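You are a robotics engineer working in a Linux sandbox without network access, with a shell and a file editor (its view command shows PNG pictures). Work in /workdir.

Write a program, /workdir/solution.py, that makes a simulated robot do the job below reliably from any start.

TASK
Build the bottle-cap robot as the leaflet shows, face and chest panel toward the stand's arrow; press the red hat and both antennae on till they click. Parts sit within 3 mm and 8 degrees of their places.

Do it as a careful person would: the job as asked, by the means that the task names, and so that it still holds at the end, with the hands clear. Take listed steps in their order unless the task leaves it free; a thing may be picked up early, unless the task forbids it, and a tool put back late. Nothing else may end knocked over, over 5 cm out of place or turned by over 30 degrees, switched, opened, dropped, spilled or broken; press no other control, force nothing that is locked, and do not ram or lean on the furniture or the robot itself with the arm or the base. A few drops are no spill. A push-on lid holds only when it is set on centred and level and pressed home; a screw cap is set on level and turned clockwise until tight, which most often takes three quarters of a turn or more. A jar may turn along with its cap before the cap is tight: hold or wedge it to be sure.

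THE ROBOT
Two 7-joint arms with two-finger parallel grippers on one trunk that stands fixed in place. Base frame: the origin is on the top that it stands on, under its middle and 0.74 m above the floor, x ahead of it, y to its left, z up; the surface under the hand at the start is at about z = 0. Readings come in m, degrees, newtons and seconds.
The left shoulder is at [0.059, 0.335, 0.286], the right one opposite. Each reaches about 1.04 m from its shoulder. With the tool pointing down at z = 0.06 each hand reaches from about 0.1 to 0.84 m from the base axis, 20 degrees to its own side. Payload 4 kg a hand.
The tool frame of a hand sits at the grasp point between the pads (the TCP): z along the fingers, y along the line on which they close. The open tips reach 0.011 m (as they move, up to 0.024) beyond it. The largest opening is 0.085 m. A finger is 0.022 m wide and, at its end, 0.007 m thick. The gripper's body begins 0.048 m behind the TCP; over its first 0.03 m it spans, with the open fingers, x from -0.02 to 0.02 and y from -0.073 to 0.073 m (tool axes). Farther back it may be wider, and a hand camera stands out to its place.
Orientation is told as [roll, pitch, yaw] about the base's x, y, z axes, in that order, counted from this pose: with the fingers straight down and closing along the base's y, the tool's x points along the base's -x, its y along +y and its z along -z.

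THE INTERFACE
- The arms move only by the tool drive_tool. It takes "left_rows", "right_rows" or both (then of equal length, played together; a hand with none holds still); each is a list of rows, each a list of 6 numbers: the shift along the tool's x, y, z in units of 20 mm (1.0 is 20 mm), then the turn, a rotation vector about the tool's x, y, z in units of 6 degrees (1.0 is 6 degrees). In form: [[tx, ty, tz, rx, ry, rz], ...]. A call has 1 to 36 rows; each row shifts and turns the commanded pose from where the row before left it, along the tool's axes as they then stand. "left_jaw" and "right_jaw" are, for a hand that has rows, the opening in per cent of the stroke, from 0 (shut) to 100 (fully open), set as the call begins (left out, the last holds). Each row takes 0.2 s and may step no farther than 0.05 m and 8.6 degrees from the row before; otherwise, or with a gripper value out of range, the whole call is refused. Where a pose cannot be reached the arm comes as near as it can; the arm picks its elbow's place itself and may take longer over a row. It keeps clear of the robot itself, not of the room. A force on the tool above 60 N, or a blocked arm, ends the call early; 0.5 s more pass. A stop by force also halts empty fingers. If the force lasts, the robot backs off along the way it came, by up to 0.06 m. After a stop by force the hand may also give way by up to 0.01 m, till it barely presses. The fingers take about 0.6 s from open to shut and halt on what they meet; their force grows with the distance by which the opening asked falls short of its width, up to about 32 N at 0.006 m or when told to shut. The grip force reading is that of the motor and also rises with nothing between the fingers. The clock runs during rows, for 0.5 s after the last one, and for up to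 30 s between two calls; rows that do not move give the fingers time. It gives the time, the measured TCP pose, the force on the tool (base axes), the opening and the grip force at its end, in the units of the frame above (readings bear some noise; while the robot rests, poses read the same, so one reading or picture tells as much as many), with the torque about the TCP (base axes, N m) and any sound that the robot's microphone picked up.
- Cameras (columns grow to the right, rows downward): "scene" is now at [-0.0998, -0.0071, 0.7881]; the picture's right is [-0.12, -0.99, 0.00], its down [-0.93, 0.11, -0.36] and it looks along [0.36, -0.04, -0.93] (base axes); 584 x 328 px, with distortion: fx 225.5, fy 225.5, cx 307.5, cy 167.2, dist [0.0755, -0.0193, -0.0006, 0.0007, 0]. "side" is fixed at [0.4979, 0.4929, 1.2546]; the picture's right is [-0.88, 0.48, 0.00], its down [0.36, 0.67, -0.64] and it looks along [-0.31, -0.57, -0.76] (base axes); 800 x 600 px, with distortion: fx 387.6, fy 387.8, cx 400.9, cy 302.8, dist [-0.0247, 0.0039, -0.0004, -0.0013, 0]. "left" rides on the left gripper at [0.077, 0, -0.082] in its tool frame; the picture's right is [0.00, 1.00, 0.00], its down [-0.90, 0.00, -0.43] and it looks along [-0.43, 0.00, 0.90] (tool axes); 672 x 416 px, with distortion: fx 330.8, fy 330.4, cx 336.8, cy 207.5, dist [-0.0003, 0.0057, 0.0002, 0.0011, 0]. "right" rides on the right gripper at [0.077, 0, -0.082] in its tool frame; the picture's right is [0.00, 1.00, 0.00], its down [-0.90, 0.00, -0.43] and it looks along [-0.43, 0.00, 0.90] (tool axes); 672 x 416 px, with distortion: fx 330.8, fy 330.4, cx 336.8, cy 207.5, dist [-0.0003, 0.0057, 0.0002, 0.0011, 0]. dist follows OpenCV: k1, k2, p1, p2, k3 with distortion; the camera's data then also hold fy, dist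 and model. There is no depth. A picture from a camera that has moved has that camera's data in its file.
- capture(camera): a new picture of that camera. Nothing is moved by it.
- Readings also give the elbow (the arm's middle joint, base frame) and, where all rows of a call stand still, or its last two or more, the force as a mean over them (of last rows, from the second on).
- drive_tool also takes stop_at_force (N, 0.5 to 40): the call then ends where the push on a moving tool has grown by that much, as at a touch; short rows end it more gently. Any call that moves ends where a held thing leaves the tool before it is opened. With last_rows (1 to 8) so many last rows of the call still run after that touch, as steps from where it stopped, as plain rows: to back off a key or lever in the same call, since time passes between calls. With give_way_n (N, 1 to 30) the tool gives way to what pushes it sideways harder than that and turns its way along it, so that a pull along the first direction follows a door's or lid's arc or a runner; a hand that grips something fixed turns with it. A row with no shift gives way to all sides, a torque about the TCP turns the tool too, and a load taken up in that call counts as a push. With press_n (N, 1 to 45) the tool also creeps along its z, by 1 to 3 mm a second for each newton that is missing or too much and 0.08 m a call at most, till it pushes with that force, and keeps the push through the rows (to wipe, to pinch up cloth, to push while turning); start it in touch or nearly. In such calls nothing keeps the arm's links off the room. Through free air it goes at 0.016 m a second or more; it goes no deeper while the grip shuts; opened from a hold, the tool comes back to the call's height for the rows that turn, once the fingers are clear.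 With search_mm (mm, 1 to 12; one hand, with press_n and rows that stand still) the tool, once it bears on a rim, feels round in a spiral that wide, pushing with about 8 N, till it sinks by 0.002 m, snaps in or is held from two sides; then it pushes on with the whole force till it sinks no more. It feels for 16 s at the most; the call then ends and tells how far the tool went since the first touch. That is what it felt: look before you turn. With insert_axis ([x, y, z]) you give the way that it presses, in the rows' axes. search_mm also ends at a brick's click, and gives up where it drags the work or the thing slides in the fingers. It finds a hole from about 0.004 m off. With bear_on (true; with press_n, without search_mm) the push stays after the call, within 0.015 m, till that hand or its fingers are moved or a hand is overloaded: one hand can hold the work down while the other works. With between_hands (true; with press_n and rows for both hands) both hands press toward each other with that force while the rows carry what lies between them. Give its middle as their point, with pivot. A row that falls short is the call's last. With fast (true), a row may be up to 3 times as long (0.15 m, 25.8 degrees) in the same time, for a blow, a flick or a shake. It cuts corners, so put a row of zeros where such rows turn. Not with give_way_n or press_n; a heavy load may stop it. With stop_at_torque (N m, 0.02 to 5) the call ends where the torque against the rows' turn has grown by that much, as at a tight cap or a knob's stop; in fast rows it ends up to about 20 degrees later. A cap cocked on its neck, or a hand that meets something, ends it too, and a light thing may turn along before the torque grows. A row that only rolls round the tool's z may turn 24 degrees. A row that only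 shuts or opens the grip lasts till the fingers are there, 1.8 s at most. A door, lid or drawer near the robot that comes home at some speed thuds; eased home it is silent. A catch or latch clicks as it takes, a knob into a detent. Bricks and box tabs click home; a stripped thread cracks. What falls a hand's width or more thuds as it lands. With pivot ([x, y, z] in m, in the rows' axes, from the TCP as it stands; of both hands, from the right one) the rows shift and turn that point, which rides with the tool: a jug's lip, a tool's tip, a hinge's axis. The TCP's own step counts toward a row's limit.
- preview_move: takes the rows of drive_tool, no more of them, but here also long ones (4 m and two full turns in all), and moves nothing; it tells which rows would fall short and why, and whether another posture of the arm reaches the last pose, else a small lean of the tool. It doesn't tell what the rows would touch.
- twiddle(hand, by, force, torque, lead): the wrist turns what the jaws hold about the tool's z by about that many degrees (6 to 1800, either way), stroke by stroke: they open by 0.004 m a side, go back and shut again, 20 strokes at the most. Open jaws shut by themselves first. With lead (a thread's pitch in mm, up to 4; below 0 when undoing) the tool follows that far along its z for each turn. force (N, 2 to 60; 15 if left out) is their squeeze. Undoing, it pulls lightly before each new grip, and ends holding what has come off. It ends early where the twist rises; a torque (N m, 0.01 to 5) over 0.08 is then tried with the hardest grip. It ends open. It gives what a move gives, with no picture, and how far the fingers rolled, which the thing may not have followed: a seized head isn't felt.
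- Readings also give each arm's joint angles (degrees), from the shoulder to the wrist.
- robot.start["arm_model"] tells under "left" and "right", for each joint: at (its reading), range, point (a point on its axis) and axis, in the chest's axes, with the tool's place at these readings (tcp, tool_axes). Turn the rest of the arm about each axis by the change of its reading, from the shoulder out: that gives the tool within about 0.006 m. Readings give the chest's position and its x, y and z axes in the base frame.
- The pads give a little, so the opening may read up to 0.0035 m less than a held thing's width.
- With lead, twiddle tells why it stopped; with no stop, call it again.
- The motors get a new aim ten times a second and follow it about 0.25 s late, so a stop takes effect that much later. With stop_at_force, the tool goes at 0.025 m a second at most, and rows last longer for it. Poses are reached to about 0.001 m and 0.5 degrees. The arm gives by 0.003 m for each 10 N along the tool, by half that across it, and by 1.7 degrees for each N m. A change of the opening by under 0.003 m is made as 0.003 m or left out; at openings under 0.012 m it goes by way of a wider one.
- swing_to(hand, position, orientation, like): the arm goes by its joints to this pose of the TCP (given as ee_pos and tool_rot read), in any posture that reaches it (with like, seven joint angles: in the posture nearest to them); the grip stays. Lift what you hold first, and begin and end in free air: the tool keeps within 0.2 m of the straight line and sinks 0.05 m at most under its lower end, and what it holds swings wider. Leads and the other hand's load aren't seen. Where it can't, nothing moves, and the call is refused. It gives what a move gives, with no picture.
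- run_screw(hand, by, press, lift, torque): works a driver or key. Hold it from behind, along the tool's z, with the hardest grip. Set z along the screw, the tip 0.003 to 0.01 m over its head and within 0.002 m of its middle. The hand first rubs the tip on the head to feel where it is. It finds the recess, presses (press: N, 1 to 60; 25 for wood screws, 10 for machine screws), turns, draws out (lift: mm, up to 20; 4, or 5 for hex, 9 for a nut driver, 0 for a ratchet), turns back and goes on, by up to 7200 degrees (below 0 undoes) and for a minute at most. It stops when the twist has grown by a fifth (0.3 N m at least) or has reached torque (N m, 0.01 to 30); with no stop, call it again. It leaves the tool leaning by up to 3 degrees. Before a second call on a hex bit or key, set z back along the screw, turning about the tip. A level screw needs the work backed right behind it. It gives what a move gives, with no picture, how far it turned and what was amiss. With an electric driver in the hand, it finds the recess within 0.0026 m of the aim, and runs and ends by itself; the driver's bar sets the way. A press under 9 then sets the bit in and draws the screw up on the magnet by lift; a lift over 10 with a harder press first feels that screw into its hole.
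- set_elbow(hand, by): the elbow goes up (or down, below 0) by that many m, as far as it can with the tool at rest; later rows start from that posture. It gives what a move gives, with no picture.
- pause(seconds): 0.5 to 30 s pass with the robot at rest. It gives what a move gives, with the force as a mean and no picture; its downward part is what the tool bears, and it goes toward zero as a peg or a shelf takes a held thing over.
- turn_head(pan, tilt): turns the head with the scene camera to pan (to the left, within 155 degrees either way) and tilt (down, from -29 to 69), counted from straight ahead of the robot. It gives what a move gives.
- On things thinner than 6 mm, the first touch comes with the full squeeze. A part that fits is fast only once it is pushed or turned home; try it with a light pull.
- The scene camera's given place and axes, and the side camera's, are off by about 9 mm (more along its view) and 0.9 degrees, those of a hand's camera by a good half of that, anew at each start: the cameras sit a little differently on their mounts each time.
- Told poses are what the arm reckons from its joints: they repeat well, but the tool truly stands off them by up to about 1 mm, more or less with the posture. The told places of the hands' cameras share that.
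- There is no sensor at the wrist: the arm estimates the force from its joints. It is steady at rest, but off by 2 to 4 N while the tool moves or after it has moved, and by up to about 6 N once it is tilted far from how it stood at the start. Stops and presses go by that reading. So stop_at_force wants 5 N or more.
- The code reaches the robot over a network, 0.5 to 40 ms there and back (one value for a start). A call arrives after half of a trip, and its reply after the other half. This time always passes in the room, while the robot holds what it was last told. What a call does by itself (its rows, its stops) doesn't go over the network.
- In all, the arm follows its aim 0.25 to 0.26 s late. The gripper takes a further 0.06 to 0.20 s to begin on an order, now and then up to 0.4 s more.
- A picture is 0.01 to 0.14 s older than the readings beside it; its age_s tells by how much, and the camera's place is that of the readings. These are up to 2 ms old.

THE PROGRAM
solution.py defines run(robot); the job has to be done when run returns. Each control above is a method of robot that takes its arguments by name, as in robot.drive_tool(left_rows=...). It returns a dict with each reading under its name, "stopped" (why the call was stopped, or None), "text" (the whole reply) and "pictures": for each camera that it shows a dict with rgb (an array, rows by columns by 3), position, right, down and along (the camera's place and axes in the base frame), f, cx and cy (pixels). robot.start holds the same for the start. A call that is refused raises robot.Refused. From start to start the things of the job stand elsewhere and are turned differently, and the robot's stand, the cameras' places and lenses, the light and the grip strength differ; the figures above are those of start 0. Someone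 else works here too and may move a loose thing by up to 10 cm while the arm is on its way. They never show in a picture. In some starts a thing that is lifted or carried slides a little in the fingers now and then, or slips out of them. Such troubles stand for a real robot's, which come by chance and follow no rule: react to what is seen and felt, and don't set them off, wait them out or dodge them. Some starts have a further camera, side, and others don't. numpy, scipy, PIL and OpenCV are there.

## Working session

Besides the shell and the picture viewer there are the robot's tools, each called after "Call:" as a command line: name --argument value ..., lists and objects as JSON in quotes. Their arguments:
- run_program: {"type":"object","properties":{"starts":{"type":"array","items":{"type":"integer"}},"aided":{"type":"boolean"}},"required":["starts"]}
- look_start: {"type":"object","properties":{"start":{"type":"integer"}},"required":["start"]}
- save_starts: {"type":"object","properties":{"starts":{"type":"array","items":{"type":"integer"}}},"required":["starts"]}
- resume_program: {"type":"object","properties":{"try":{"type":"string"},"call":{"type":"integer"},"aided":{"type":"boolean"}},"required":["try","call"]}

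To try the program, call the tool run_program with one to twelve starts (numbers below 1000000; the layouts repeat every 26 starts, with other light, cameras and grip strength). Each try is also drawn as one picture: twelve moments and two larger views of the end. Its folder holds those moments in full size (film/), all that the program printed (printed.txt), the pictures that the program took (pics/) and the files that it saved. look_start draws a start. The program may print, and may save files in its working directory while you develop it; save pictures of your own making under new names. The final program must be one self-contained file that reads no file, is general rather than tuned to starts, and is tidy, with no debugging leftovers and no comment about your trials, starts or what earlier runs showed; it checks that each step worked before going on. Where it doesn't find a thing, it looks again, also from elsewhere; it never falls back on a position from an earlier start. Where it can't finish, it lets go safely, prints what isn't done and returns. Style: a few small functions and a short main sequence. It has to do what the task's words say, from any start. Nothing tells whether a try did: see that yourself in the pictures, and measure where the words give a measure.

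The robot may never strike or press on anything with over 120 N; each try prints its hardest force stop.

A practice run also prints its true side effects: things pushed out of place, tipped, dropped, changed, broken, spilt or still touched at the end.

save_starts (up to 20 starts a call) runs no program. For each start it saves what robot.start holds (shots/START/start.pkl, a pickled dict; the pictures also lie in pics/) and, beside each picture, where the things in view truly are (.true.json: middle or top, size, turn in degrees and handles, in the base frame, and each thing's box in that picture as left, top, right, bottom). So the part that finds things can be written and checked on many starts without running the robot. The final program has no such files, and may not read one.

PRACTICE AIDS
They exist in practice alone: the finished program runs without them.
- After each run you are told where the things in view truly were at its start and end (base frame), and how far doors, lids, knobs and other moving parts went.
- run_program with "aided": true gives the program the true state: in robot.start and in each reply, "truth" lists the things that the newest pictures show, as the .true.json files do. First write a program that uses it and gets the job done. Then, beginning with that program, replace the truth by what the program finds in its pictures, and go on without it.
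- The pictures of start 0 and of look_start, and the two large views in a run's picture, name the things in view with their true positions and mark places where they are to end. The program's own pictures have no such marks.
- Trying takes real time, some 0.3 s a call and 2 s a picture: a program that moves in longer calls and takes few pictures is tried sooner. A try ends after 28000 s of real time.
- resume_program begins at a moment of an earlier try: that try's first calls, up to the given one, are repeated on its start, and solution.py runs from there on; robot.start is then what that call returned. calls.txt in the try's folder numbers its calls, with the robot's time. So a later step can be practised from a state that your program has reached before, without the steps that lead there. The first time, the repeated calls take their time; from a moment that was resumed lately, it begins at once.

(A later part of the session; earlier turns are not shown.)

```bash
cd /workdir; cat src/e_bench.py src/f_plan.py
```

```text
# ---------------------------------------------------------------- the workplace

WALL = blank(slab(400, 2400, 0, 1500, x=200), pitch=400)
BASE = blank(lathe((62, 0), (62, 340), sides=16))
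POLE = blank(np.vstack([slab(100, 100, 0, 1, x=-30), slab(100, 120, 850, 851, x=-100)]), pitch=20)
RIM = [slab(306, 4, 0, 14, y=y) for y in (-106, 106)] + [slab(4, 216, 0, 14, x=x) for x in (-151, 151)]
RIM_AND_BLOCKS = blank(*RIM, *BLOCKS, pitch=4)
LEAFLET = blank(np.array([[x, y, z] for x in (-360, 260) for y, z in ((128, 0), (224, 275), (380, 275), (380, 0))]), pitch=25)
UP = np.array([0, 0, 1])
SLANTS = [apply(turn('yz', angles), UP) for angles in product((30, 60), range(0, 360, 45))]
# Ways round for a swing: three joint angles of a drawn-in arm, how far the forearm has turned by then,
# and from which to which part of its turn the shoulder keeps to them.
DRAWN_IN = [(10, 95, 70), (-5, 115, 50), (20, 65, 80), (0, 95, 20), (-10, 130, 60)]
VIAS = [(*posture, roll, *part) for part, posture, roll in product([(0.5, 0.5), (0, 0), (1, 1), (0, 1)], DRAWN_IN, (0.5, 0, 1))]
ROAMING = np.array([(-160, -40, 0, 30, -110, -105, -160), (160, 70, 0, 138, 110, 105, 160)])   # joint angles for a search
STRIDE = np.array([2, 2, 3, 2, 4, 4, 8])   # turns of the joints that move the hand about equally far


def way_points(first, last, lift, bend, pitch, roll, *parts):
    """The joint angles on a way round from the first to the last."""
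    turned = [first + (last - first) * (part, 0, 1, 0, roll, 0, 0.5) for part in sorted(set(parts))]
    return [joints * (1, 0, 1, 0, 1, 0, 1) + (0, lift, 0, bend, 0, pitch, 0) for joints in turned]


def shortened(path, free):
    """The rest of a path after its first point, without the points that a free swing can leave out."""
    if len(path) == 1:
        return []
    ahead = next(index for index in range(len(path) - 1, 0, -1) if index == 1 or free(path[0], path[index]))
    return [path[ahead], *shortened(path[ahead:], free)]


def around_tray(pose):
    """The tray's rim and blocks, and the leaflet and the wall behind it."""
    if pose[0, 1] < 0:
        pose = pose @ turn('z', 180)
    pose = shift(*pose[:3, 3]) @ turn('z', np.degrees(np.arctan2(pose[1, 0], pose[0, 0])))
    return [Placed(RIM_AND_BLOCKS, pose), Placed(LEAFLET, pose), Placed(WALL, shift(pose[0, 3] + 375))]


def side_wall(y):
    return Placed(WALL, shift(y=y) @ turn('z', 90))


def apart(a, b):
    return norm(a.middle - b.middle) > 10 and clearance([a], [b], 1) > -3


def bottom(shapes):
    return min(shape.low[2] for shape in shapes)


def persist(action, bench, *details):
    """Tries something again where it goes wrong, the hands drawn back in between."""
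    for _ in range(10):
        try:
            return action(bench, *details)
        except Snag as snag:
            reason = snag
            for arm in bench.arms:
                bench.rise(arm)
    raise Lost(reason)


class Bench:
    """What stands where, and how the arms get about among it and look at it."""

    def __init__(self, robot):
        self.arms = [Arm(robot, 'right'), Arm(robot, 'left')]
        self.loose, self.built, self.scenery = [], [], []
        self.trunk = [Placed(BASE, shift(*arm.shoulder[:2])) for arm in self.arms] + [Placed(POLE, shift())]
        left = self.arms[1]
        self.wall = side_wall(max(450, *[shape.high[1] + 30 for shape in left.bulk(left.joints, 85)]))
        self.ceiling = 280   # what hasn't been seen may reach this high
        self.last_seen, self.failed, self.lifted, self.cap_tray = {}, [], None, None
        self.random = np.random.default_rng(0)

    def things(self, but=None):
        return [thing for thing in self.loose + self.built + self.scenery + self.trunk if thing is not but]

    def other(self, arm):
        return self.arms[arm is self.arms[0]]

    def obstacles(self, arm, but=None, parked=True):
        other = self.other(arm)
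        return [*self.things(but), self.wall, *other.bulk(PARKED if parked else other.joints, 85)]

    def room(self, arm, joints, obstacles):
        """The free space round the arm and what it holds."""
        *shapes, upper_arm = arm.bulk(joints, arm.opening)
        shapes += arm.burden(shapes[0].pose)
        return min(clearance(shapes, obstacles, 16, 0), clearance([upper_arm], [self.wall], 16), bottom(shapes) - self.ceiling + 10)

    def use(self, arm):
        """Parks the other arm, high and out of the way."""
        other = self.other(arm)
        if abs(other.joints - PARKED).max() > 5:
            self.go(other, other.frames(PARKED)[-1])
        return arm

    def least_room(self, arm, path, obstacles, enough):
        """The least room along a path of joint angles; the search ends when it is no more than enough."""
        least = np.inf
        for first, last in zip(path, path[1:]):
            for joints in np.linspace(first, last, 3 + int(max(abs(last - first) / STRIDE))):
                least = min(least, self.room(arm, joints, obstacles))
                if least <= enough:
                    return least
        return least

    def column(self, arm, tool, obstacles, way=UP):
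        """A tool pose and the ones in line above it that the arm is free to rise to, each with its room."""
        column = [(self.room(arm, arm.solve(tool), obstacles), tool)]
        for higher in (shift(*way * lift) @ tool for lift in np.arange(15, 460 - tool[2, 3], 15)):
            room = self.room(arm, arm.solve(higher), obstacles)
            if arm.strain(higher) == np.inf or room < 2 <= column[-1][0] or (way is not UP and room < min(2, column[0][0])):
                break
            column.append((room, higher))
        return column

    def route(self, arm, starts, ends, obstacles):
        """The lowest of the starts and ends between which a swing is clear, and its joint angles."""
        best, lowest = (-np.inf,), min(starts[0][2, 3], ends[0][2, 3])
        for level, via in chain(product(np.arange(0, 460, 25) + lowest, [None]), product((lowest + 50, 200, 300), VIAS)):
            start, end = (next((tool for tool in tools if tool[2, 3] > level - 1), tools[-1]) for tools in (starts, ends))
            path = [arm.joints if start is arm.tool else arm.solve(start), arm.solve(end)]
            if via is not None:
                path[1:1] = way_points(*path, *via)
                if any(arm.frames(joints)[-1][2, 3] < 200 or abs(joints[0]) > JOINT_LIMITS[0] for joints in path[1:-1]):
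                    continue
            least = self.least_room(arm, path, obstacles, best[0])
            if least > best[0]:
                best = least, start, path[1:], end
            if best[0] > (15 if via is None else 8):
                break
        found = best[0] <= 8 and self.roam(arm, starts, ends, obstacles)
        if not found and best[0] < 2:
            raise Barred(f'the {arm.side} arm has no free way')
        return found or best[1:]

    def roam(self, arm, starts, ends, obstacles):
        """A route from two trees of random swings, high above the table, that grow till they meet; or None."""
        def free(first, last):
            return self.least_room(arm, [first, last], obstacles, 9) > 9

        def nearest(tree, joints):
            return min(tree, key=lambda branch: norm((branch[-1] - joints) / STRIDE))
        trees = [[[tool, arm.joints if tool is arm.tool else arm.solve(tool)] for tool in tools] for tools in (starts, ends)]
        trees = [[branch for branch in tree if self.room(arm, branch[-1], obstacles) > 9] for tree in trees]
        for count, aim in enumerate(self.random.uniform(*ROAMING, (1500 * all(trees), 7))):
            branch = nearest(trees[count % 2], aim)
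            new = branch[-1] + (aim - branch[-1]) * min(1, 15 / norm((aim - branch[-1]) / STRIDE))
            *shapes, upper_arm = arm.bulk(new, 85)
            if bottom(shapes) > 130 and clearance(shapes[:2], [upper_arm]) > 10 and free(branch[-1], new):
                trees[count % 2].append([*branch, new])
                mate = nearest(trees[1 - count % 2], new)
                if free(new, mate[-1]):
                    start, *path, end = [*branch, new, *mate[::-1]][::-1 if count % 2 else 1]
                    return start, shortened(path, free), end

    def go(self, arm, goal):
        """Moves the tool to a pose, straight if that is short and clear, else over the top.

        Close to the trunk, the arm keeps clear of it by itself.
        """
        forearm = arm.bulk(arm.joints, 0)[3:4]
        obstacles = [o for o in self.obstacles(arm, parked=False) if o not in self.trunk or clearance(forearm, [o]) > 8]
        way, rotation = goal[:3, 3] - arm.tool[:3, 3], between(arm.tool, goal)
        line = [shift(*way * part) @ arm.tool @ twist([0, 0, 0, *rotation * part]) for part in np.linspace(0, 1, 12)[1:]]
        tight = (arm.strain(tool) == np.inf or self.room(arm, arm.solve(tool), obstacles) < 4 for tool in line)
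        if norm(way) > 180 or norm(rotation) > 12 or any(tight):
            starts, ends = ([tool for _, tool in self.column(arm, pose, obstacles)] for pose in (arm.tool, goal))
            start, path, end = self.route(arm, starts, ends, obstacles)
            if start is not arm.tool:
                arm.push(start, 120)
                _, path, end = self.route(arm, [arm.tool], ends, obstacles)
            for joints in path:
                arm.swing(joints)
            if end is goal:
                return
        arm.glide(goal)

    def rise(self, arm):
        """Goes up till the hand and what it holds are free: straight if it can, else backward or at a slant."""
        obstacles = self.obstacles(arm)
        straight = self.column(arm, arm.tool, obstacles)
        others = (step for way in (-arm.tool[:3, 2], *SLANTS) for step in self.column(arm, arm.tool, obstacles, way))
        tool = next((tool for room, tool in chain(straight, others) if room > 12), straight[-1][1])
        if tool is not arm.tool:
            arm.push(tool, 60)

    def shoot(self, arm, tool):
        """A picture from a tool pose, as a list."""
        self.go(arm, tool)
        return [arm.look()]

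    def look_from(self, arm, options):
        """A picture from the cheapest of the (cost, tool pose) options that is free, as a list."""
        obstacles, options = self.obstacles(arm), by_cost((cost + arm.strain(tool), tool) for cost, tool in options)
        free = (tool for cost, tool in options if cost < np.inf and self.room(arm, arm.solve(tool), obstacles) > 10)
        for tool in islice(free, 2):
            with suppress(Barred):
                return self.shoot(self.use(arm), tool)
        return []

    def view(self, arm, target, distance, yaw):
        """A picture of a point; at yaw 180 the camera looks toward its own shoulder."""
        bearing = np.degrees(np.arctan2(*(target[:2] - arm.shoulder[:2])[::-1]))
        options = []
        for swivel, lean, way, scale in product((0, -25, 25), (0, 15, 30), range(0, 360, 60), (1, 1.15, 1.4)):
            tool = turn('z', bearing + yaw + swivel) @ turn('ZYZ', (way, lean, -way)) @ DOWN
            tool[:3, 3] = target - apply(tool @ arm.mount, (0, 0, distance * scale))
            options.append((abs(swivel) / 30 + lean / 20 + 4 * (scale - 1), tool))
        return self.look_from(arm, options)

    def circle(self, arm, target, distance, yaws=(300, 180, 60)):
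        return [shot for yaw in yaws for shot in self.view(arm, target, distance, yaw)]

    def nearest(self, point):
        """The arms, the one nearer to a point first."""
        return sorted(self.arms, key=lambda arm: norm(arm.shoulder - point))

    def peek(self, arm, tool, side):
        """A picture past the fingers, from beside a tool pose, of what lies ahead of it."""
        options = [(lift / 40 + abs(back - 50) / 30 + abs(aside - 35) / 25, raised(tool @ shift(-back, side * aside, -25), lift))
                   for lift, back, aside in product((0, 15, 30, 50, 80, 120), (50, 25, 0), (35, 15))]
        return self.look_from(arm, options)

    def peeks(self, arm, tool):
        return self.peek(arm, tool, 1) + self.peek(arm, tool, -1)

    def base(self, step):
        return next(thing for thing in self.built if thing.kind is step.base)

    def seat(self, step):
        return self.base(step).pose @ step.seat

    def move_built(self, first, pose):
        """Gives a built thing a new pose; those set on after it go along."""
        move = pose @ self.built[first].back
        self.built[first:] = [Thing(thing.kind, move @ thing.pose) for thing in self.built[first:]]

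    def locate(self, shots):
        """Follows the stand, the body and the head in pictures; gives the kinds that were seen."""
        seen = []
        for index, before in [(index, thing) for index, thing in enumerate(self.built) if thing.kind in PLAY]:
            kind, carried, others = before.kind, self.built[index].pose, self.things(self.built[index])
            starts = [before.pose] * bool(seen) + [carried @ turn('z', yaw) for yaw in (SWIVELS if kind is HEAD else [0])]
            poses = [fit(kind.shape, start, shots, np.array(PLAY[kind]), others, (12, 8, 5, 3, 2, 2)) for start in starts]
            fits = [(support(kind.shape, pose, shots, others), pose) for pose in poses]
            lengths, pose = max(fits, key=lambda pair: evidence(pair[0]))
            if confirmed(lengths) and lengths[:, 0].sum() > 30:
                self.move_built(index, pose)
                seen.append(kind)
        return seen

    def missing(self, kind):
        held = [arm.held for arm in self.arms if arm.held]
        return sum(step.kind is kind for step in STEPS) - sum(thing.kind is kind for thing in self.loose + self.built + held)

    def review(self, shots, wanted=None):
        """Brings the tray and the loose parts up to date with pictures, and looks in them for missing parts."""
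        found, others = [], self.loose + self.built
        tray = fit(TRAY.shape, self.scenery[0].pose, shots, np.array([2, 2, 0.5, 0.01, 0.01, 0.5]), others)
        if confirmed(support(TRAY.shape, tray, shots, others), 2):
            self.scenery = around_tray(tray)
        for thing in list(self.loose):
            shape, others = thing.shape, self.things(thing)
            pose = fit(shape, thing.pose, shots, doubt_at_rest(thing.pose), others, (12, 8, 5, 3, 2))
            lengths = support(shape, pose, shots, others)
            in_view = sum(shot.shows(thing.skin[thing.skin[:, 2] > thing.middle[2]], others).mean() > 0.7 for shot in shots)
            if in_view > 1 or (in_view and not confirmed(lengths)) or (thing.kind is wanted and confirmed(lengths, 2)):
                self.loose.remove(thing)
                self.last_seen[thing.kind] = thing.middle
                if confirmed(lengths, 2):
                    found.append((evidence(lengths), Thing(thing.kind, pose)))
        if wanted:
            found += detect(wanted, shots, [t for t in self.things() if t.shape is not wanted.shape], fallen=wanted is self.lifted)
        self.admit(found, shots)
        for kind in PARTS:
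            if self.missing(kind):
                self.admit(detect(kind, shots, self.things(), fallen=kind is self.lifted), shots)

    def admit(self, found, shots):
        """Takes in things by the weight of their evidence, unless their place or number is taken."""
        for _, thing in sorted(found, key=lambda pair: -pair[0]):
            outside = all(fixed.distance([thing.middle], 1) > 0 for fixed in self.scenery)
            if self.missing(thing.kind) and outside and all(apart(thing, other) for other in self.loose + self.built):
                self.loose.append(face_first(thing, shots, self.things()))

    def sweep(self, near):
        """Pairs of pictures of ever farther places, starting near a point."""
        places = [near, *[np.array([x, y, 10]) for x in (-20, 110, 260, 410) for y in range(-620, 500, 160)]]
        for place in sorted(places, key=lambda place: norm(place - near)):
            for arm in self.nearest(place):
                shots = [] if self.other(arm).held else self.circle(arm, place, 330, (220, 140, 60))
                if len(shots) > 1:
                    yield shots
                    break

    def find(self, kind):
        """The loose parts of a kind; those that have gone from sight are searched for."""
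        sweep = self.sweep(self.last_seen.get(kind, self.scenery[0].middle))
        while self.missing(kind):
            shots = next(sweep, None)
            if not shots:
                raise Lost(f'the {kind.name} is not to be seen')
            self.review(shots)
        return [thing for thing in self.loose if thing.kind is kind]

    def sight(self, kind, shots):
        """The best sighting of the stand or the tray in any one picture."""
        for shots in chain([shots], self.sweep(np.array([300, -200, 10]))):
            found = [pair for shot in shots for pair in detect(kind, [shot], times=1)]
            if found:
                return max(found, key=lambda pair: pair[0])[1]
        raise Lost(f'the {kind.name} is not to be seen')

    def relocate(self, arm):
        """Looks at all that is built from all round; if the stand has gone, it is searched for."""
        for _ in range(2):
            stand, top = self.built[0].pose, max(thing.high[2] for thing in self.built)
            shots = self.circle(arm, apply(stand, (0, 0, top)), 250)
            if STAND in self.locate(shots):
                return
            found = self.sight(STAND, shots).pose
            self.move_built(0, raised(found, stand[2, 3] - found[2, 3]))

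    def study_stand(self, arm):
        """Looks at the stand from all round, and calibrates the arm's camera on it; gives the pictures."""
        shots, told = self.circle(arm, apply(self.built[0].pose, (0, 0, 20)), 270, (320, 250, 180, 110, 40)), arm.mount
        sightings = {shot: found[0][1].pose for shot in shots for found in [detect(STAND, [shot], times=1)] if found}
        if len(sightings) > 2:
            stand = calibrate(arm, list(sightings.items()))
            if confirmed(support(STAND.shape, stand, list(sightings)), len(sightings)):
                self.built = [Thing(STAND, stand)]
                return shots
        arm.mount = told
        self.built = [self.sight(STAND, shots[-1:])]
        raise Snag('the views of the stand do not agree')

    def survey(self):
        """Looks over the table with both hands, for the stand, the tray and all the parts."""
        for arm in self.arms:
            arm.push(raised(arm.tool, max(0, self.ceiling + 30 - arm.tool[2, 3])), 120)
        shots = []
        for arm, bearings in zip(self.arms[::-1], ((0, -30, -60), (60, 30, 0, -35, -70))):
            for bearing in bearings:
                shots += self.view(arm, apply(shift(*arm.shoulder[:2]) @ turn('z', bearing), (270, 0, 0)), 420, 180)
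        self.built = [self.sight(STAND, shots)]
        self.scenery = around_tray(self.sight(TRAY, shots).pose)
        self.ceiling = 140
        for arm in self.arms:
            shots += persist(Bench.study_stand, self, arm)
        tray = self.sight(TRAY, shots).pose
        self.scenery = around_tray(fit(TRAY.shape, tray, shots, doubt_at_rest(tray)))
        self.review(shots)
        self.wall = side_wall(max([450] + [thing.middle[1] + 190 for thing in self.loose]))
        for kind in PARTS:
            self.find(kind)
        self.cap_tray = np.mean([thing.middle[:2] for thing in self.loose if thing.kind in CAPS], axis=0)
        self.ceiling = 14


# ---------------------------------------------------------------- choosing grips

Hold = namedtuple('Hold', 'cost tool opening')
Plan = namedtuple('Plan', 'cost thing arm grip take put')
NO_HOLD, NO_PLAN = Hold(np.inf, None, None), Plan(np.inf, *[None] * 5)
FAIR_COST = 9


def by_cost(options):
    return sorted(options, key=lambda option: option[0])


def spins(kind, pose):
    """(cost, pose) pairs for the turns of a part about its axis that leave it the same."""
    if not kind.round:
        return [(0, pose)]
    if abs(pose[2, 2]) > 0.9:
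        return [(0, pose @ turn('z', angle)) for angle in range(0, 360, 15)]
    down = np.degrees(np.arctan2(-pose[2, 1], -pose[2, 0]))
    return [(abs(angle) / 15, pose @ turn('z', down + angle)) for angle in range(-45, 46, 15)]


def best_hold(bench, arm, grip, places, floor, but=None, limit=np.inf):
    """The best way to have a grip on a part at one of the (cost, pose) places, coming from above."""
    options, obstacles = [], bench.obstacles(arm, but)
    for cost, pose in places:
        tool = pose @ grip.pose
        if cost < limit and tool[2, 2] < 0.1 and bottom(hand(tool, grip.width)) > floor + 0.3:
            cost += max(arm.strain(raised(tool, lift)) for lift in (0, 40, 90))
            failures = sum(norm(tool[:3, 3] - t[:3, 3]) < 20 and norm(between(tool, t)) < 20 for t in bench.failed)
            cost += poor_view(tool) + (2 * failures if failures < 4 else np.inf)
            options += [Hold(cost + extra, tool, grip.width + slack) for slack, extra in ((14, 0), (8, 0.7), (4, 2))]
    best = NO_HOLD
    for option in by_cost(options):
        if option.cost >= min(best.cost, limit):
            break
        room = clearance(hand(option.tool, option.opening) + hand(option.tool, grip.width)[:1], obstacles, 6, 0.5)
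        forearms = (arm.bulk(arm.solve(raised(option.tool, lift)), 0)[3] for lift in (0, 90))
        if room > 0.5 and clearance(forearms, obstacles, 16, 15) > 15:
            best = by_cost([best, option._replace(cost=option.cost + (6 - room) ** 2 / 10)])[0]
    return best


def best_arm(bench, options, places, but=None):
    """The arm that best has one of the grips at one of the places, and its hold."""
    holds = [(best_hold(bench, arm, grip, [(cost + grip.cost, pose) for cost, pose in places], 0, but), arm)
             for arm, grip in product(bench.arms, options)]
    hold, arm = min(holds, key=lambda pair: pair[0].cost)
    if hold.cost == np.inf:
        raise Lost('neither hand can get at the head')
    return arm, hold


def takes(bench, thing, grips, limit=np.inf):
    """The ways to take a part, as plans that still lack its setting down."""
    plans = []
    for grip, arm in product(grips, bench.arms):
        cost = grip.cost + norm(thing.middle - arm.shoulder) / 300
        take = best_hold(bench, arm, grip, spins(thing.kind, thing.pose), thing.low[2], thing, limit - cost)
        if take.cost < np.inf:
            plans.append(Plan(cost + take.cost, thing, arm, grip, take, None))
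    return plans


def best_plan(bench, plans, places):
    """The best of the plans, completed by setting the part at one of the places."""
    best = NO_PLAN
    for plan in by_cost(plans):
        if plan.cost < best.cost:
            put = best_hold(bench, plan.arm, plan.grip, places, TRAY_FLOOR, plan.thing, best.cost - plan.cost)
            best = by_cost([best, plan._replace(cost=plan.cost + put.cost, put=put)])[0]
    return best


def seats(step, seat):
    return [(drop / 10, pose) for drop in step.drops for _, pose in spins(step.kind, raised(seat, drop))]


def clear_spots(bench, thing, rests):
    """The part, laid at free places on the two trays in all directions."""
    places = [bench.scenery[0].pose @ shift(x, y) for y, x in product((20, 50), (-40, 30, -100, 100))]
    places += [shift(*bench.cap_tray + (0, y)) for y in (0, -40)]
    for place, laid, yaw in product(places, [Placed(thing.shape, rest) for rest in rests], range(0, 360, 45)):
        there = Thing(thing.kind, place @ turn('z', yaw) @ shift(*-laid.middle[:2], TRAY_FLOOR - laid.low[2]) @ laid.pose)
        if clearance([there], bench.things(thing)) > 15:
            yield there


def best_stop(bench, plans, stops, grips, places):
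    """The best of the plans to lay a part down at one of the stops; its cost includes going on from there to the places."""
    best = NO_PLAN
    for there in stops:
        plan = best_plan(bench, plans, spins(there.kind, raised(there.pose, 1)))
        if plan.cost < np.inf:
            after = best_plan(bench, takes(bench, there, grips, 8), places).cost
            best = by_cost([best, plan._replace(cost=min(after, 12) + plan.cost / 2 + 1)])[0]
            if best.cost < FAIR_COST:
                break
    return best


def way_round(bench, thing, places):
    """A plan to lay a part down where it can be taken well, or at least where it can be stood up."""
    kind, stops = thing.kind, list(clear_spots(bench, thing, thing.kind.rests[:thing.kind.steady]))
    plans = by_cost(takes(bench, thing, [*kind.grips, *kind.rescues]))[:8]
    best = best_stop(bench, plans, stops, kind.grips, places)
    if best.cost < np.inf:
        return best
    upright = [(0, raised(there.pose, 1)) for there in stops]
    return best_stop(bench, plans, clear_spots(bench, thing, kind.falls), kind.rescues, upright)


def way_out(bench, thing):
    """How to drag a part to where it can be taken: (cost, arm, first tool pose, stroke, the part afterwards).

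    Rolling is surer than sliding. A rolling part goes half as far as the fingertips, and has to stay under them.
    """
    kind, others, best = thing.kind, bench.things(), (np.inf,)
    top, axis = thing.skin[thing.skin[:, 2] > thing.high[2] - 1], unit(thing.pose[:3, 2] * (1, 1, 0))
    top[:, 2], snug = thing.high[2], min(clearance([thing], others), 0)
    spots = [(0, top.mean(0)), (3, top[np.argmin(top @ axis)]), (3, top[np.argmax(top @ axis)])]
    for length, bearing in product((5, 10, 17), np.arange(0, 360, 30) + np.degrees(np.arctan2(axis[1], axis[0]))):
        way = apply(turn('z', bearing), (length, 0, 0))
        path = [Thing(kind, shift(*way * part) @ thing.pose) for part in (0.3, 0.6, 1)]
        rolled = (way - axis * (way @ axis)) * (kind.round and abs(thing.pose[2, 2]) < 0.9)
        if clearance(path, others) < snug - 0.5:
            continue
        costs = [plan.cost for plan in takes(bench, path[-1], [*kind.grips, *kind.rescues], 9)]
        after = min(costs, default=20 - clearance(path[-1:], others, 10))
        for (off_centre, spot), arm, grip in product(spots, bench.arms, POKES):
            first = shift(*spot + rolled * (9 / length - 1)) @ turn('z', bearing)
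            holds = [best_hold(bench, arm, grip, [(0, shift(*(way + rolled) * part) @ first)], 0) for part in (0, 0.5, 1)]
            cost = after + off_centre + grip.cost + max(hold.cost for hold in holds) / 2 + 8 * norm(way - rolled) / length
            best = by_cost([best, (cost, arm, holds[0].tool, way + rolled, path[-1])])[0]
    return best
```

```bash
cd /workdir; cat src/g_job.py src/z_dev.py; cat vw.py; cat lg.sh; cat mkres.py
```

```text
# ---------------------------------------------------------------- the work

TAPS = [(0, 0), *[(radius * np.cos(a), radius * np.sin(a)) for radius in (1.3, 2.5) for a in np.arange(6) * np.pi / 3 + radius]]


def grip_of(arm):
    return Grip(arm.held.back, arm.width, 0)


def look_closely(bench, thing, shots):
    """The part as fresh pictures show it; the last of them must not tell against it."""
    bench.review(shots, thing.kind)
    for found in bench.loose:
        if found.kind is thing.kind and alike(found, thing):
            borne, due = support(found.shape, found.pose, shots[-1:], bench.things(found))[0]
            if borne > 0.3 * due - 4:
                return found
            bench.loose.remove(found)
    raise Snag(f'the {thing.kind.name} is not where it was')


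def take(bench, plan):
    """Picks a part up, after a close look at it."""
    arm, kind, grip = bench.use(plan.arm), plan.thing.kind, plan.grip
    arm.jaws(plan.take.opening)
    height = plan.thing.high[2] + 12 - bottom(hand(plan.take.tool, grip.width))
    above = raised(plan.take.tool, height)
    faces = [] if kind.round else bench.circle(arm, plan.thing.middle, 260)
    thing = look_closely(bench, plan.thing, faces + bench.peeks(arm, above) + bench.shoot(arm, above))
    places = [(cost + norm(between(pose @ grip.pose, arm.tool)) / 15, pose) for cost, pose in spins(kind, thing.pose)]
    hold = best_hold(bench, arm, grip, places, thing.low[2], thing)
    if hold.cost == np.inf:
        raise Snag(f'there is no room to take the {kind.name} that way')
    if hold.opening != plan.take.opening:
        arm.jaws(hold.opening)
    bench.go(arm, raised(hold.tool, height))
    if arm.feel(hold.tool) > 3:
        raise Snag(f'the fingers met something on the way to the {kind.name}')
    arm.jaws(0)
    if abs(arm.opening - grip.width) > 3:
        arm.jaws(hold.opening)
        raise Snag(f'the fingers did not close on the {kind.name}')
    bench.loose.remove(thing)
    bench.lifted = kind
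    arm.held, arm.width, arm.pick = Thing(kind, inv(grip.pose)), arm.opening, arm.tool
    bench.rise(arm)


def lay_down(bench, arm, put=None):
    """Puts the held part down on the tray."""
    kind = arm.held.kind
    holds = (best_hold(bench, arm, grip_of(arm), spins(kind, raised(there.pose, 1)), TRAY_FLOOR)
             for there in clear_spots(bench, arm.held, [*kind.rests[:kind.steady], *kind.falls]))
    put = put or next((hold for hold in holds if hold.cost < np.inf), None)
    if not put:
        raise Lost(f'there is no room to put the {kind.name} down')
    bench.go(arm, raised(put.tool, 30))
    arm.feel(put.tool)
    bench.loose += arm.burden(arm.tool)
    arm.jaws(put.opening)
    bench.rise(arm)


def drag(bench, thing):
    """Drags a part out of a tight spot, under the tips of the shut fingers."""
    arm = bench.nearest(thing.middle)[0]
    thing = look_closely(bench, thing, bench.circle(arm, thing.middle, 190))
    bench.loose.remove(thing)
    cost, *way = way_out(bench, thing)
    bench.loose.append(thing)
    if cost == np.inf:
        raise Lost(f'the {thing.kind.name} lies where the fingers cannot get at it')
    arm, tool, stroke, bench.loose[-1] = way
    bench.use(arm).jaws(0)
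    bench.go(arm, raised(tool, 30))
    arm.feel(raised(tool, -6))
    arm.push(shift(*stroke) @ raised(arm.tool, -2), 10)
    bench.rise(arm)
    arm.jaws(60)
    bench.review(bench.circle(arm, thing.middle, 190), thing.kind)


def fetch(bench, step):
    """Gets a part into a hand, in a grip that can set it on; gives the arm."""
    for _ in range(10):
        things, places = bench.find(step.kind), seats(step, bench.seat(step))
        plan = best_plan(bench, [plan for thing in things for plan in takes(bench, thing, step.kind.grips)], places)
        detour = by_cost(way_round(bench, thing, places) for thing in things)[0] if plan.cost > FAIR_COST else NO_PLAN
        best = by_cost([detour, plan])[0]
        if best.cost == np.inf:
            drag(bench, things[0])
            continue
        try:
            take(bench, best)
        except Snag:
            bench.failed.append(best.take.tool)
            raise
        if best is plan:
            return plan.arm
        lay_down(bench, detour.arm, detour.put)
    raise Lost(f'the {step.kind.name} does not come to lie well')


def as_held(arm, shot):
    """The part as it lies in the fingers, where it may have slid down or swung; None if it isn't seen."""
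    shot, kind, found = shot.in_hand(), arm.held.kind, []
    play = np.diag((0.3, 1.8, 0.3, 6, 2, 6) if kind is ANTENNA else (0.3, 0.6, 0.3, 0.3, 0.8, 0.3))
    for slide, tool in [(0, arm.tool), *product((2, 5, 8, 12, 17), (arm.tool, arm.pick))]:
        down = -tool[2, :3] * (1, 0, 1)
        ways = np.vstack([play, [*down * min(slide, 2), 0, 0, 0]])
        pose = fit(kind.shape, shift(*down * slide) @ arm.held.pose, [shot], ways, (), (12, 8, 5, 3, 2, 2))
        borne, due = support(kind.shape, pose, [shot])[0]
        if borne > 0.35 * due:
            found.append((-borne * (1 if slide else 1.2), pose))
        if borne > 0.65 * due and not slide:
            break
    return Thing(kind, by_cost(found)[0][1]) if found else None


def over_seat(step, seat, tool, held):
    """The tool pose that would have the held part in its seat, spun no more than need be."""
    if step.kind.round:
        now = inv(seat) @ tool @ held.pose
        seat = seat @ turn('z', np.degrees(np.arctan2(now[1, 0] - now[0, 1], now[0, 0] + now[1, 1])))
    return seat @ held.back


def slide_on(arm, step, home, drop):
    """Lowers the held part over its dowel or into its hole; where it doesn't go on, it is lifted again."""
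    mouth = raised(home, step.entry)
    arm.glide(raised(mouth, 3), 25)
    arm.push(raised(mouth, -6), 12, stop_at_force=14)
    if mouth[2, 3] - arm.tool[2, 3] > 3.7 or arm.clicked:
        if step.clicks:
            press(arm, 9)
        else:
            arm.feel(raised(home, drop))
        if arm.clicked or mouth[2, 3] - arm.tool[2, 3] > (5 if step.clicks else 12):
            return True
    arm.glide(raised(mouth, 14), 25)
    return False


def thread(bench, arm, step, home, drop):
    """Aims the held part by sight and feels round for the way on; tells whether it went on."""
    for x, y in TAPS:
        shots = bench.peeks(arm, raised(home, step.entry + 14))
        held = shots and as_held(arm, shots[-1])
        if held:
            home = over_seat(step, bench.seat(step), arm.tool, held)
        shots += bench.shoot(arm, raised(home, step.entry + 14))
        if step.base not in bench.locate(shots):
            bench.relocate(arm)
            raise Snag(f'the {step.base.name} is not where it was')
        held = as_held(arm, shots[-1])
        if not held:
            break
        arm.held, home = held, over_seat(step, bench.seat(step), arm.tool, held)
        bench.go(arm, raised(home, step.entry + 10))
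        if slide_on(arm, step, shift(x, y) @ home, drop):
            return True
    return False


def press(arm, force):
    """Bears down in small steps, staying over the same spot, till there is a click or the force is reached."""
    spot = arm.tool
    while not arm.clicked and arm.load < force and spot[2, 3] - arm.aim[2, 3] < force:
        arm.push(shift(*spot[:2, 3] - arm.tool[:2, 3], -2) @ arm.aim, 10)
    arm.push(raised(spot, arm.tool[2, 3] - spot[2, 3]), 20)


def press_top(bench, step):
    """Presses a part home with the tips of the shut fingers; gives the arm."""
    places = spins(step.kind, raised(bench.seat(step), step.kind.shape.high[2] + 8))
    arm, hold = best_arm(bench, POKES, places)
    bench.go(bench.use(arm), raised(hold.tool, 30))
    arm.jaws(0)
    arm.clicked = False
    arm.feel(raised(hold.tool, -9))
    press(arm, 50)
    arm.glide(raised(hold.tool, 20), 60)
    arm.jaws(60)
    if not arm.clicked:
        raise Snag(f'the {step.kind.name} does not click')
    return arm


def set_on(bench, step):
    """Fetches a part, sets it in its place and lets go; gives the arm."""
    arm = next((arm for arm in bench.arms if arm.held), None) or fetch(bench, step)
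    hold = best_hold(bench, arm, grip_of(arm), seats(step, bench.seat(step)), 0)
    if hold.cost < np.inf:
        drop = (inv(bench.seat(step)) @ hold.tool @ arm.held.pose)[2, 3]
        bench.failed.append(hold.tool)
        arm.clicked = False
        try:
            gone_on = thread(bench, arm, step, raised(hold.tool, -drop), drop)
        except Slip:
            gone_on = norm((arm.tool - hold.tool)[:2, 3]) < 25   # right over its seat, it may well have
            if not gone_on:
                raise
        if gone_on:
            bench.failed.pop()
            arm.jaws(hold.opening)
            arm.push(raised(arm.aim, step.entry + 14 - drop), 60)
            return arm
    lay_down(bench, arm)
    raise Snag(f'the {step.kind.name} does not go on as it is held')


def in_place(bench, step, shots):
    """Whether pictures show a part in its seat."""
    shape, seat, others = step.kind.shape, bench.seat(step), bench.things()
    pose = fit(shape, seat, shots, np.array([2, 2, 1, 1, 1, 5]), others)
    off, lean = norm(apply(pose, shape.middle) - apply(seat, shape.middle)), norm(between(seat, pose)[:2])
    borne, due = support(shape, pose, shots, others).sum(0)
    return borne > 0.3 * due + 3 and off < 3 and lean < 8


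def sits(bench, arm, step):
    """Looks whether the part has come to sit; if need be, from more sides."""
    shots = [arm.look()] + bench.peek(arm, arm.tool, 1)
    for yaw in (180, 90, 270, None):
        bench.locate(shots)
        if in_place(bench, step, shots):
            return True
        shots += bench.view(arm, bench.seat(step)[:3, 3], 200, yaw) if yaw else []
    bench.last_seen[step.kind] = bench.built[0].middle
    return False


def do(bench, step):
    """One step of the leaflet."""
    for _ in range(6):
        arm = persist(set_on, bench, step)
        if persist(sits, bench, arm, step):
            if not step.clicks or arm.clicked or persist(sits, bench, persist(press_top, bench, step), step):
                bench.built.append(Thing(step.kind, bench.seat(step)))
                bench.lifted, bench.failed = None, []
                return
    raise Lost(f'the {step.kind.name} does not stay in its place')


def square_head(bench):
    """Looks whether the head, which is free on its dowel, faces the way of the arrow, and turns it if not."""
    index = [thing.kind for thing in bench.built].index(HEAD)
    shots = bench.circle(bench.nearest(bench.built[index].middle)[0], bench.built[index].middle, 220)
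    bench.locate(shots)
    head = bench.built[index]
    error = between(face_first(head, shots, bench.things(head)).pose, bench.built[0].pose)[2]
    if abs(error) > 4:
        arm, hold = best_arm(bench, HEAD.grips, [(0, head.pose)], head)
        bench.use(arm).jaws(hold.opening)
        bench.go(arm, raised(hold.tool, 70))
        if arm.feel(hold.tool) < 3:
            arm.jaws(0)
            bench.move_built(index, head.pose @ turn('z', np.clip(error, -45, 45)))
            arm.push(bench.built[index].pose @ head.back @ arm.aim, 10)
            arm.jaws(hold.opening)
        raise Snag('the head does not face the way of the arrow')


def withdraw(bench):
    """Puts down what is still held and parks the arms."""
    for arm in bench.arms:
        bench.rise(arm)
        if arm.held:
            lay_down(bench, arm)
    for arm in bench.arms:
        bench.use(arm)


def run(robot):
    bench = Bench(robot)
    try:
        bench.survey()
        for step in STEPS:
            do(bench, step)
        persist(square_head, bench)
    except (Snag, Lost) as reason:
        left_out = [step.kind.name for step in STEPS[max(0, len(bench.built) - 1):]]
        print(f'Not finished: {reason}. Parts not set on: {", ".join(left_out) or "none"}.')
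    try:
        persist(withdraw, bench)
    except Lost as reason:
        print(f'The hands are not clear: {reason}.')


# ---- development only
import pickle as _pk, time as _tm, sys as _sys, traceback as _tb
np.set_printoptions(suppress=True, precision=2, linewidth=200)
_LOG = []; _ST = {'bench': None, 't': 0, 'calls': 0}
def _b(T, mid=(0, 0, 0)):
    v = T[:3, 0] if abs(T[2, 2]) > .9 else T[:3, 2]
    return '%s yaw %.1f tilt %.1f' % (apply(T, mid).round(1), np.degrees(np.arctan2(v[1], v[0])), np.degrees(np.arccos(np.clip(T[2, 2], -1, 1))))
_F = []
def _w(*a):
    if not _F: _F.append(open('log.txt', 'w'))
    print(*a, file=_F[0], flush=True)
def _p(*a): _w('[%d %.0fs #%d]' % (_ST['calls'], _ST['t'], len(_LOG)), *a)
def _dump(ts): return [(t.kind.name, t.pose.copy()) for t in ts]
def _wrap(owner, name, after=None, before=None):
    old = getattr(owner, name) if not isinstance(owner, dict) else owner[name]
    def new(*a, **k):
        if before: before(*a, **k)
        r = old(*a, **k)
        if after: after(r, *a, **k)
        return r
    if isinstance(owner, dict): owner[name] = new
    else: setattr(owner, name, new)
def _shot(_, shot, picture, arm):
    b = _ST['bench']; shot.n = len(_LOG)
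    pic = {k: v for k, v in picture.items() if k != 'rgb'}; pic['png'] = cv2.imencode('.png', picture['rgb'])[1]
    stack = [f.name for f in _tb.extract_stack() if f.name not in ('new', '_shot', '<listcomp>', 'look')][-5:]
    _LOG.append(dict(pic=pic, side=arm.side, tool=arm.tool.copy(), opening=arm.opening, mount=arm.mount.copy(), casts=list(arm.casts), call=_ST['calls'],
                     held=_dump([arm.held]) if arm.held else [], loose=_dump(b.loose), built=_dump(b.built), stack=stack))
_wrap(Shot, '__init__', _shot)
_wrap(Bench, '__init__', lambda r, b, *a: _ST.update(bench=b))
def _reviewed(r, b, shots, wanted=None):
    _p('review', [s.n for s in shots], wanted and wanted.name, 'missing', [k.name for k in PARTS if b.missing(k)], 'tray', _b(b.scenery[0].pose)[:32])
    for t in b.loose:
        if (not wanted and len(shots) > 9) or t.kind is wanted:
            l = support(t.kind.shape, t.pose, shots, b.things(t)); _w('      ', t.kind.name, _b(t.pose, t.kind.shape.middle), 'sup %.2f/%.0f' % (l[:, 0].sum() / (l[:, 1].sum() + 1e-9), l[:, 1].sum()))
_wrap(Bench, 'review', _reviewed)
_wrap(globals(), 'calibrate', lambda r, arm, s: _p('calibrated', arm.side, len(s), arm.mount[:3, 3], 'stand', _b(r)))
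_wrap(Bench, 'survey', lambda r, b: _p('tray', _b(b.scenery[0].pose)))
_wrap(Snag, '__init__', lambda r, e, *a: _p('SNAG', *a))
def _sup(shape, pose, shots, others=()):
    l = support(shape, pose, shots, others); return ' '.join('%.2f/%.0f' % (a / (b + 1e-9), b) for a, b in l)
def _located(r, b, shots):
    _p('locate', [s.n for s in shots], [k.name for k in r])
    for t in b.built:
        if t.kind in PLAY: _w('      ', t.kind.name, _b(t.pose), _sup(t.shape, t.pose, shots, b.things(t)))
_wrap(Bench, 'locate', _located)
def _rel(a, b): return '%s %s' % ((inv(a) @ b)[:3, 3].round(1), between(a, b).round(1))
def _held(r, arm, shot):
    if not r: return _p('held not seen')
    m = r.shape.middle; d = r.pose @ arm.held.back
    _p('held moved', (r.middle - arm.held.middle).round(1), between(np.eye(4), d).round(1), _sup(r.shape, r.pose, [shot.in_hand()]))
_wrap(globals(), 'as_held', _held)
_wrap(globals(), 'take', lambda r, b, plan: _p('taken, opening %.1f' % plan.arm.opening),
      lambda b, plan: _p('TAKE', plan.thing.kind.name, plan.arm.side, 'cost %.1f' % plan.cost, _b(plan.thing.pose, plan.thing.shape.middle), 'tilt %.0f/%.0f' % tuple(np.degrees(np.arccos(-t.tool[2, 2])) for t in (plan.take, plan.put)), 'w %.1f open %.1f' % (plan.grip.width, plan.take.opening)))
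_wrap(globals(), 'way_out', lambda r, b, t: _p('DRAG', t.kind.name, _b(t.pose, t.shape.middle), r[0], r[3:4]))
_wrap(globals(), 'lay_down', None, lambda b, arm, put=None: _p('LAY DOWN'))
_wrap(globals(), 'do', None, lambda b, step: _p('==== STEP', len(b.built), step.kind.name))
_wrap(globals(), 'press', lambda r, arm, force: _p('pressed', arm.clicked, arm.tool[:3, 3]))
_wrap(Arm, 'push', lambda r, arm, tool, speed, **k: (k or speed == 10) and _p('  push short %.1f' % r, (arm.tool[:3, 3] - tool[:3, 3]).round(1), 'z %.1f load %.1f open %.1f' % (arm.tool[2, 3], arm.load, arm.opening)))
def _inplace(r, b, step, shots, thing=None):
    shape, seat, others = step.kind.shape, b.seat(step), b.things(thing)
    pose = fit(shape, seat, shots, np.array([2, 2, 1, 1, 1, 5]), others)
    _p('in place', r, [s.n for s in shots], _rel(seat, pose), _sup(shape, pose, shots, others))
_wrap(globals(), 'in_place', _inplace)
class _Spy:
    def __init__(s, robot): s._r = robot; s.start = robot.start; s.Refused = robot.Refused; s.trace = []
    def __getattr__(s, name):
        def call(**k):
            r = getattr(s._r, name)(**k)
            _ST['calls'] += 1; _ST['t'] = r.get('time', _ST['t'])
            heard = [l for l in r['text'].split('\n') if l.startswith('heard')]
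            if heard or r['stopped']: _p('   ', name, heard, r['stopped'])
            s.trace.append((name, k, {a: v for a, v in r.items() if a != 'pictures'}))
            return r
        return call
def _traced(job):
    def run(robot):
        spy = _Spy(robot); t = _tm.process_time()
        try: job(spy)
        except Exception: _w(_tb.format_exc()); print('EXCEPTION')
        _p('END cpu %.0f pictures %d' % (_tm.process_time() - t, len(_LOG)))
        _pk.dump(dict(shots=_LOG, trace=spy.trace, built=_dump(_ST['bench'].built), mounts={a.side: a.mount for a in _ST['bench'].arms}, scenery=[t.pose for t in _ST['bench'].scenery]), open('log.pkl', 'wb'))
    return run
"""vw.py out run:n[:mode] ... ; mode h = zoom on held, f = full, sN = zoom on seat of step N"""
from dev import *
logs={}; ims=[]; SZ=int(os.environ.get('SZ',400))
for a in sys.argv[2:]:
    r,n,*m=a.split(':'); n=int(n); m=m[0] if m else 'f'
    L=logs.get(r) or logs.setdefault(r,Log(r)); sh=L.shot(n); b=L.state(n); e=L.e[n]
    if m=='h':
        t=things_of(e['held'])[0]; im=zoom(sh,t.shape,e['tool']@t.pose,SZ,2.0)
    elif m[0]=='s':
        st=STEPS[int(m[1:])-1]; im=zoom(sh,st.kind.shape,b.seat(st),SZ,1.8)
    else:
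        im=draw(sh,[(t.shape,t.pose) for t in b.loose+b.built]+[(t.shape,e['tool']@t.pose) for t in things_of(e['held'])] if m=='f' else [])[::-1,::-1].copy()
    cv2.putText(im,a,(4,14),0,.45,(0,0,255),1); ims.append(im)
sheet(ims,'v/%s.png'%sys.argv[1],int(os.environ.get('COLS',4 if ims[0].shape[0]==ims[0].shape[1] else 2)))
#!/bin/bash
# lg.sh run from to : log lines of steps from..to
awk -v a=$2 -v b=${3:-$2} '/==== STEP/{s=$6} s>=a && s<=b' runs/$1/log.txt | cut -c1-${W:-150} | uniq
"""mkres.py RUN step [extra code]: build a solution that resumes at the beginning of a step; prints the call number"""
import sys,re,pickle,base64,subprocess,glob
d=glob.glob('/workdir/runs/%s'%sys.argv[1])[0]; log=pickle.load(open(d+'/log.pkl','rb'))
call,n=map(int,re.search(r'\[(\d+) \d+s #(\d+)\] ==== STEP %s '%sys.argv[2],open(d+'/log.txt').read()).groups())
e=log['shots'][n]; L=lambda l:[(k,p.tolist()) for k,p in l]
import numpy as np
st=dict(ct=np.mean([p[:2,3] for k,p in log['shots'][19]['loose'] if 'cap' in k or 'leg' in k],axis=0).tolist(),loose=L(e['loose']),built=L(e['built']),tray=log['scenery'][0].tolist(),mounts={k:m.tolist() for k,m in log['mounts'].items()},
        casts={s:[c.tolist() for c in [x for x in log['shots'] if x['side']==s][-1]['casts']] for s in ('left','right')},wall=max([450]+[p[1,3]+190 for k,p in log['shots'][18]['loose']]))
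open('/tmp/res.py','w').write('''
_STATE = %r
def _survey(b):
    by = {k.name: k for k in PARTS + [STAND]}
    b.loose, b.built = ([Thing(by[k], np.array(p)) for k, p in _STATE[w]] for w in ('loose', 'built'))
    b.scenery = around_tray(np.array(_STATE['tray'])); b.wall = side_wall(float(_STATE['wall'])); b.ceiling = 14; b.cap_tray = np.array(_STATE['ct'])
    for a in b.arms: a.mount = np.array(_STATE['mounts'][a.side]); a.casts = [np.array(c) for c in _STATE['casts'][a.side]]
Bench.survey = _survey
_run, _do = run, do
def do(b, step):
    if [s is step for s in STEPS].index(True) + 1 >= len(b.built): _do(b, step)
def run(robot):
    robot.start = dict(robot.pause(seconds=0.5)); robot.start['pictures'] = {s: robot.capture(camera=s)['pictures'][s] for s in ('left', 'right')}
    _run(robot)
%s
'''%({**st,'wall':float(st['wall'])},sys.argv[3] if len(sys.argv)>3 else ''))
subprocess.run(['./build.sh','/tmp/res.py']); print('resume at call',call)
```

```bash
cd /workdir; OMP_NUM_THREADS=1 python vw.py a 025_start58:133 025_start58:134 025_start58:136 025_start58:138 025_start58:144 025_start58:174; ./lg.sh 025_start58 14 14 | grep '^       ' | head -20; cat dev.py
```

```text
       antenna [ 194.4 -468.4    9.3] yaw -73.3 tilt 90.5 sup 0.88/182
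       antenna [ 224.7 -458.1    8.9] yaw -73.0 tilt 90.1 sup 0.83/130
       antenna [ 224.8 -460.1   11.1] yaw -73.4 tilt 90.8 sup 0.77/157
       antenna [ 225.  -460.2   10.3] yaw -73.7 tilt 89.4 sup 0.83/125
       antenna [ 224.7 -459.6   10.8] yaw -73.2 tilt 90.6 sup 0.75/158
       antenna [ 225.2 -460.3   10.3] yaw -73.2 tilt 88.7 sup 0.84/120
       antenna [ 224.7 -459.4   10.9] yaw -73.1 tilt 89.4 sup 0.76/161
       antenna [ 225.  -459.9   10.5] yaw -73.5 tilt 88.7 sup 0.84/122
       antenna [ 224.7 -459.6   11.3] yaw -73.5 tilt 89.6 sup 0.76/166
       antenna [ 225.  -460.2   10.4] yaw -73.3 tilt 89.1 sup 0.84/123
       antenna [ 224.1 -457.8    9. ] yaw -73.1 tilt 89.8 sup 0.85/130
       antenna [ 217.8 -463.3    9.2] yaw -76.0 tilt 90.1 sup 0.82/164
       antenna [ 217.1 -463.4   11.7] yaw -76.1 tilt 90.6 sup 0.79/241
       antenna [ 220.6 -468.    11.7] yaw -83.5 tilt 91.8 sup 0.77/215
"""offline helpers"""
import sys,glob,pickle,time,json,os,types
import numpy as np,cv2
np.set_printoptions(suppress=True,precision=2,linewidth=200)
def source(): return ''.join(open(f).read() for f in sorted(glob.glob('/workdir/src/[a-y]_*.py')))
S=types.ModuleType('S'); sys.modules['S']=S
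open('/tmp/S.py','w').write(source()); exec(compile(source(),'/tmp/S.py','exec'),S.__dict__)
globals().update({k:v for k,v in S.__dict__.items() if not k.startswith('__')})
class Fake:
    def __init__(s,start): s.start=start
def draw(shot,things,scale=1,colour=(255,255,0)):
    im=cv2.resize(np.clip(shot.rgb*190,0,255).astype(np.uint8),None,fx=scale,fy=scale,interpolation=cv2.INTER_CUBIC)[...,::-1].copy()
    for shape,T in things:
        i,rim=shape.outline(apply(inv(T),shot.camera[:3,3]))
        for u,v in (shot.pixels(apply(T,shape.points[i]))+.5)*scale-.5:
            if abs(u)<1e4 and abs(v)<1e4: cv2.circle(im,(int(round(u)),int(round(v))),1 if scale>2.5 else 0,colour,-1)
    return im
def zoom(shot,shape,T,size=450,pad=1.25):
    c=shot.pixels(apply(T,shape.corners)); ww=max(np.ptp(c,axis=0).max()*pad,40); c=(c.max(0)+c.min(0))/2; sc=size/ww
    return cv2.getRectSubPix(draw(shot,[(shape,T)],sc),(size,size),tuple(map(float,np.round(c*sc))))[::-1,::-1].copy()
def sheet(ims,out,cols=3):
    ims=list(ims)
    while len(ims)%cols: ims.append(ims[0]*0)
    cv2.imwrite(out,np.vstack([np.hstack(ims[k:k+cols]) for k in range(0,len(ims),cols)]))
def tilt(T): return np.degrees(np.arccos(np.clip(T[2,2],-1,1)))
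def brief(T,mid=(0,0,0)):
    v=T[:3,0] if T[2,2]>.9 else T[:3,2]
    return '%s yaw %.1f tilt %.1f'%(apply(T,mid).round(1),np.degrees(np.arctan2(v[1],v[0])),tilt(T))
KINDS=[STAND,TRAY,WIDE_CAP,BLUE_LEG,ORANGE_LEG,NECK,BODY,HEAD,HAT,ARM,ANTENNA]
TRUE={'robot stand':STAND,'wide bottle cap':WIDE_CAP,'blue leg piece':BLUE_LEG,'orange leg piece':ORANGE_LEG,'bottle cap':NECK,'robot body':BODY,'robot head':HEAD,'toothpaste cap':HAT,'robot arm':ARM,'antenna':ANTENNA}
BYNAME={k.name:k for k in KINDS}
def things_of(l): return [Thing(BYNAME[n],p) for n,p in l]
class Log:
    def __init__(s,name):
        s.dir=sorted(glob.glob('/workdir/runs/%s*'%name))[-1]; d=pickle.load(open(s.dir+'/log.pkl','rb')); s.d=d; s.e=d['shots']; s.trace=d['trace']
        s.no=int(s.dir.split('start')[-1]); s.start=pickle.load(open('/workdir/shots/%d/start.pkl'%(s.no%26),'rb'))
        s.bench=Bench(Fake(s.start)); s.arms={a.side:a for a in s.bench.arms}
        for e in s.e: s.arms[e['side']].mount=e['mount']
        s.cache={}
        if 'mounts' in d:
            for k,m in d['mounts'].items(): s.arms[k].mount=m
            if d['scenery']: s.bench.scenery=around_tray(d['scenery'][0])
        else:
            for k,r in (('right',range(8,13)),('left',range(13,18))): calibrate(s.arms[k],[(s.shot(n),detect(STAND,[s.shot(n)],times=1)[0][1].pose) for n in r])
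    def shot(s,n):
        if n not in s.cache:
            e=s.e[n]; a=s.arms[e['side']]; a.tool=e['tool']; a.opening=e['opening']; a.casts=e['casts']; a.held=(things_of(e['held']) or [None])[0]
            s.cache[n]=Shot(dict(e['pic'],rgb=cv2.imdecode(e['pic']['png'],1)),a); a.held=None
        return s.cache[n]
    def state(s,n): s.bench.loose=things_of(s.e[n]['loose']); s.bench.built=things_of(s.e[n]['built']); return s.bench
```

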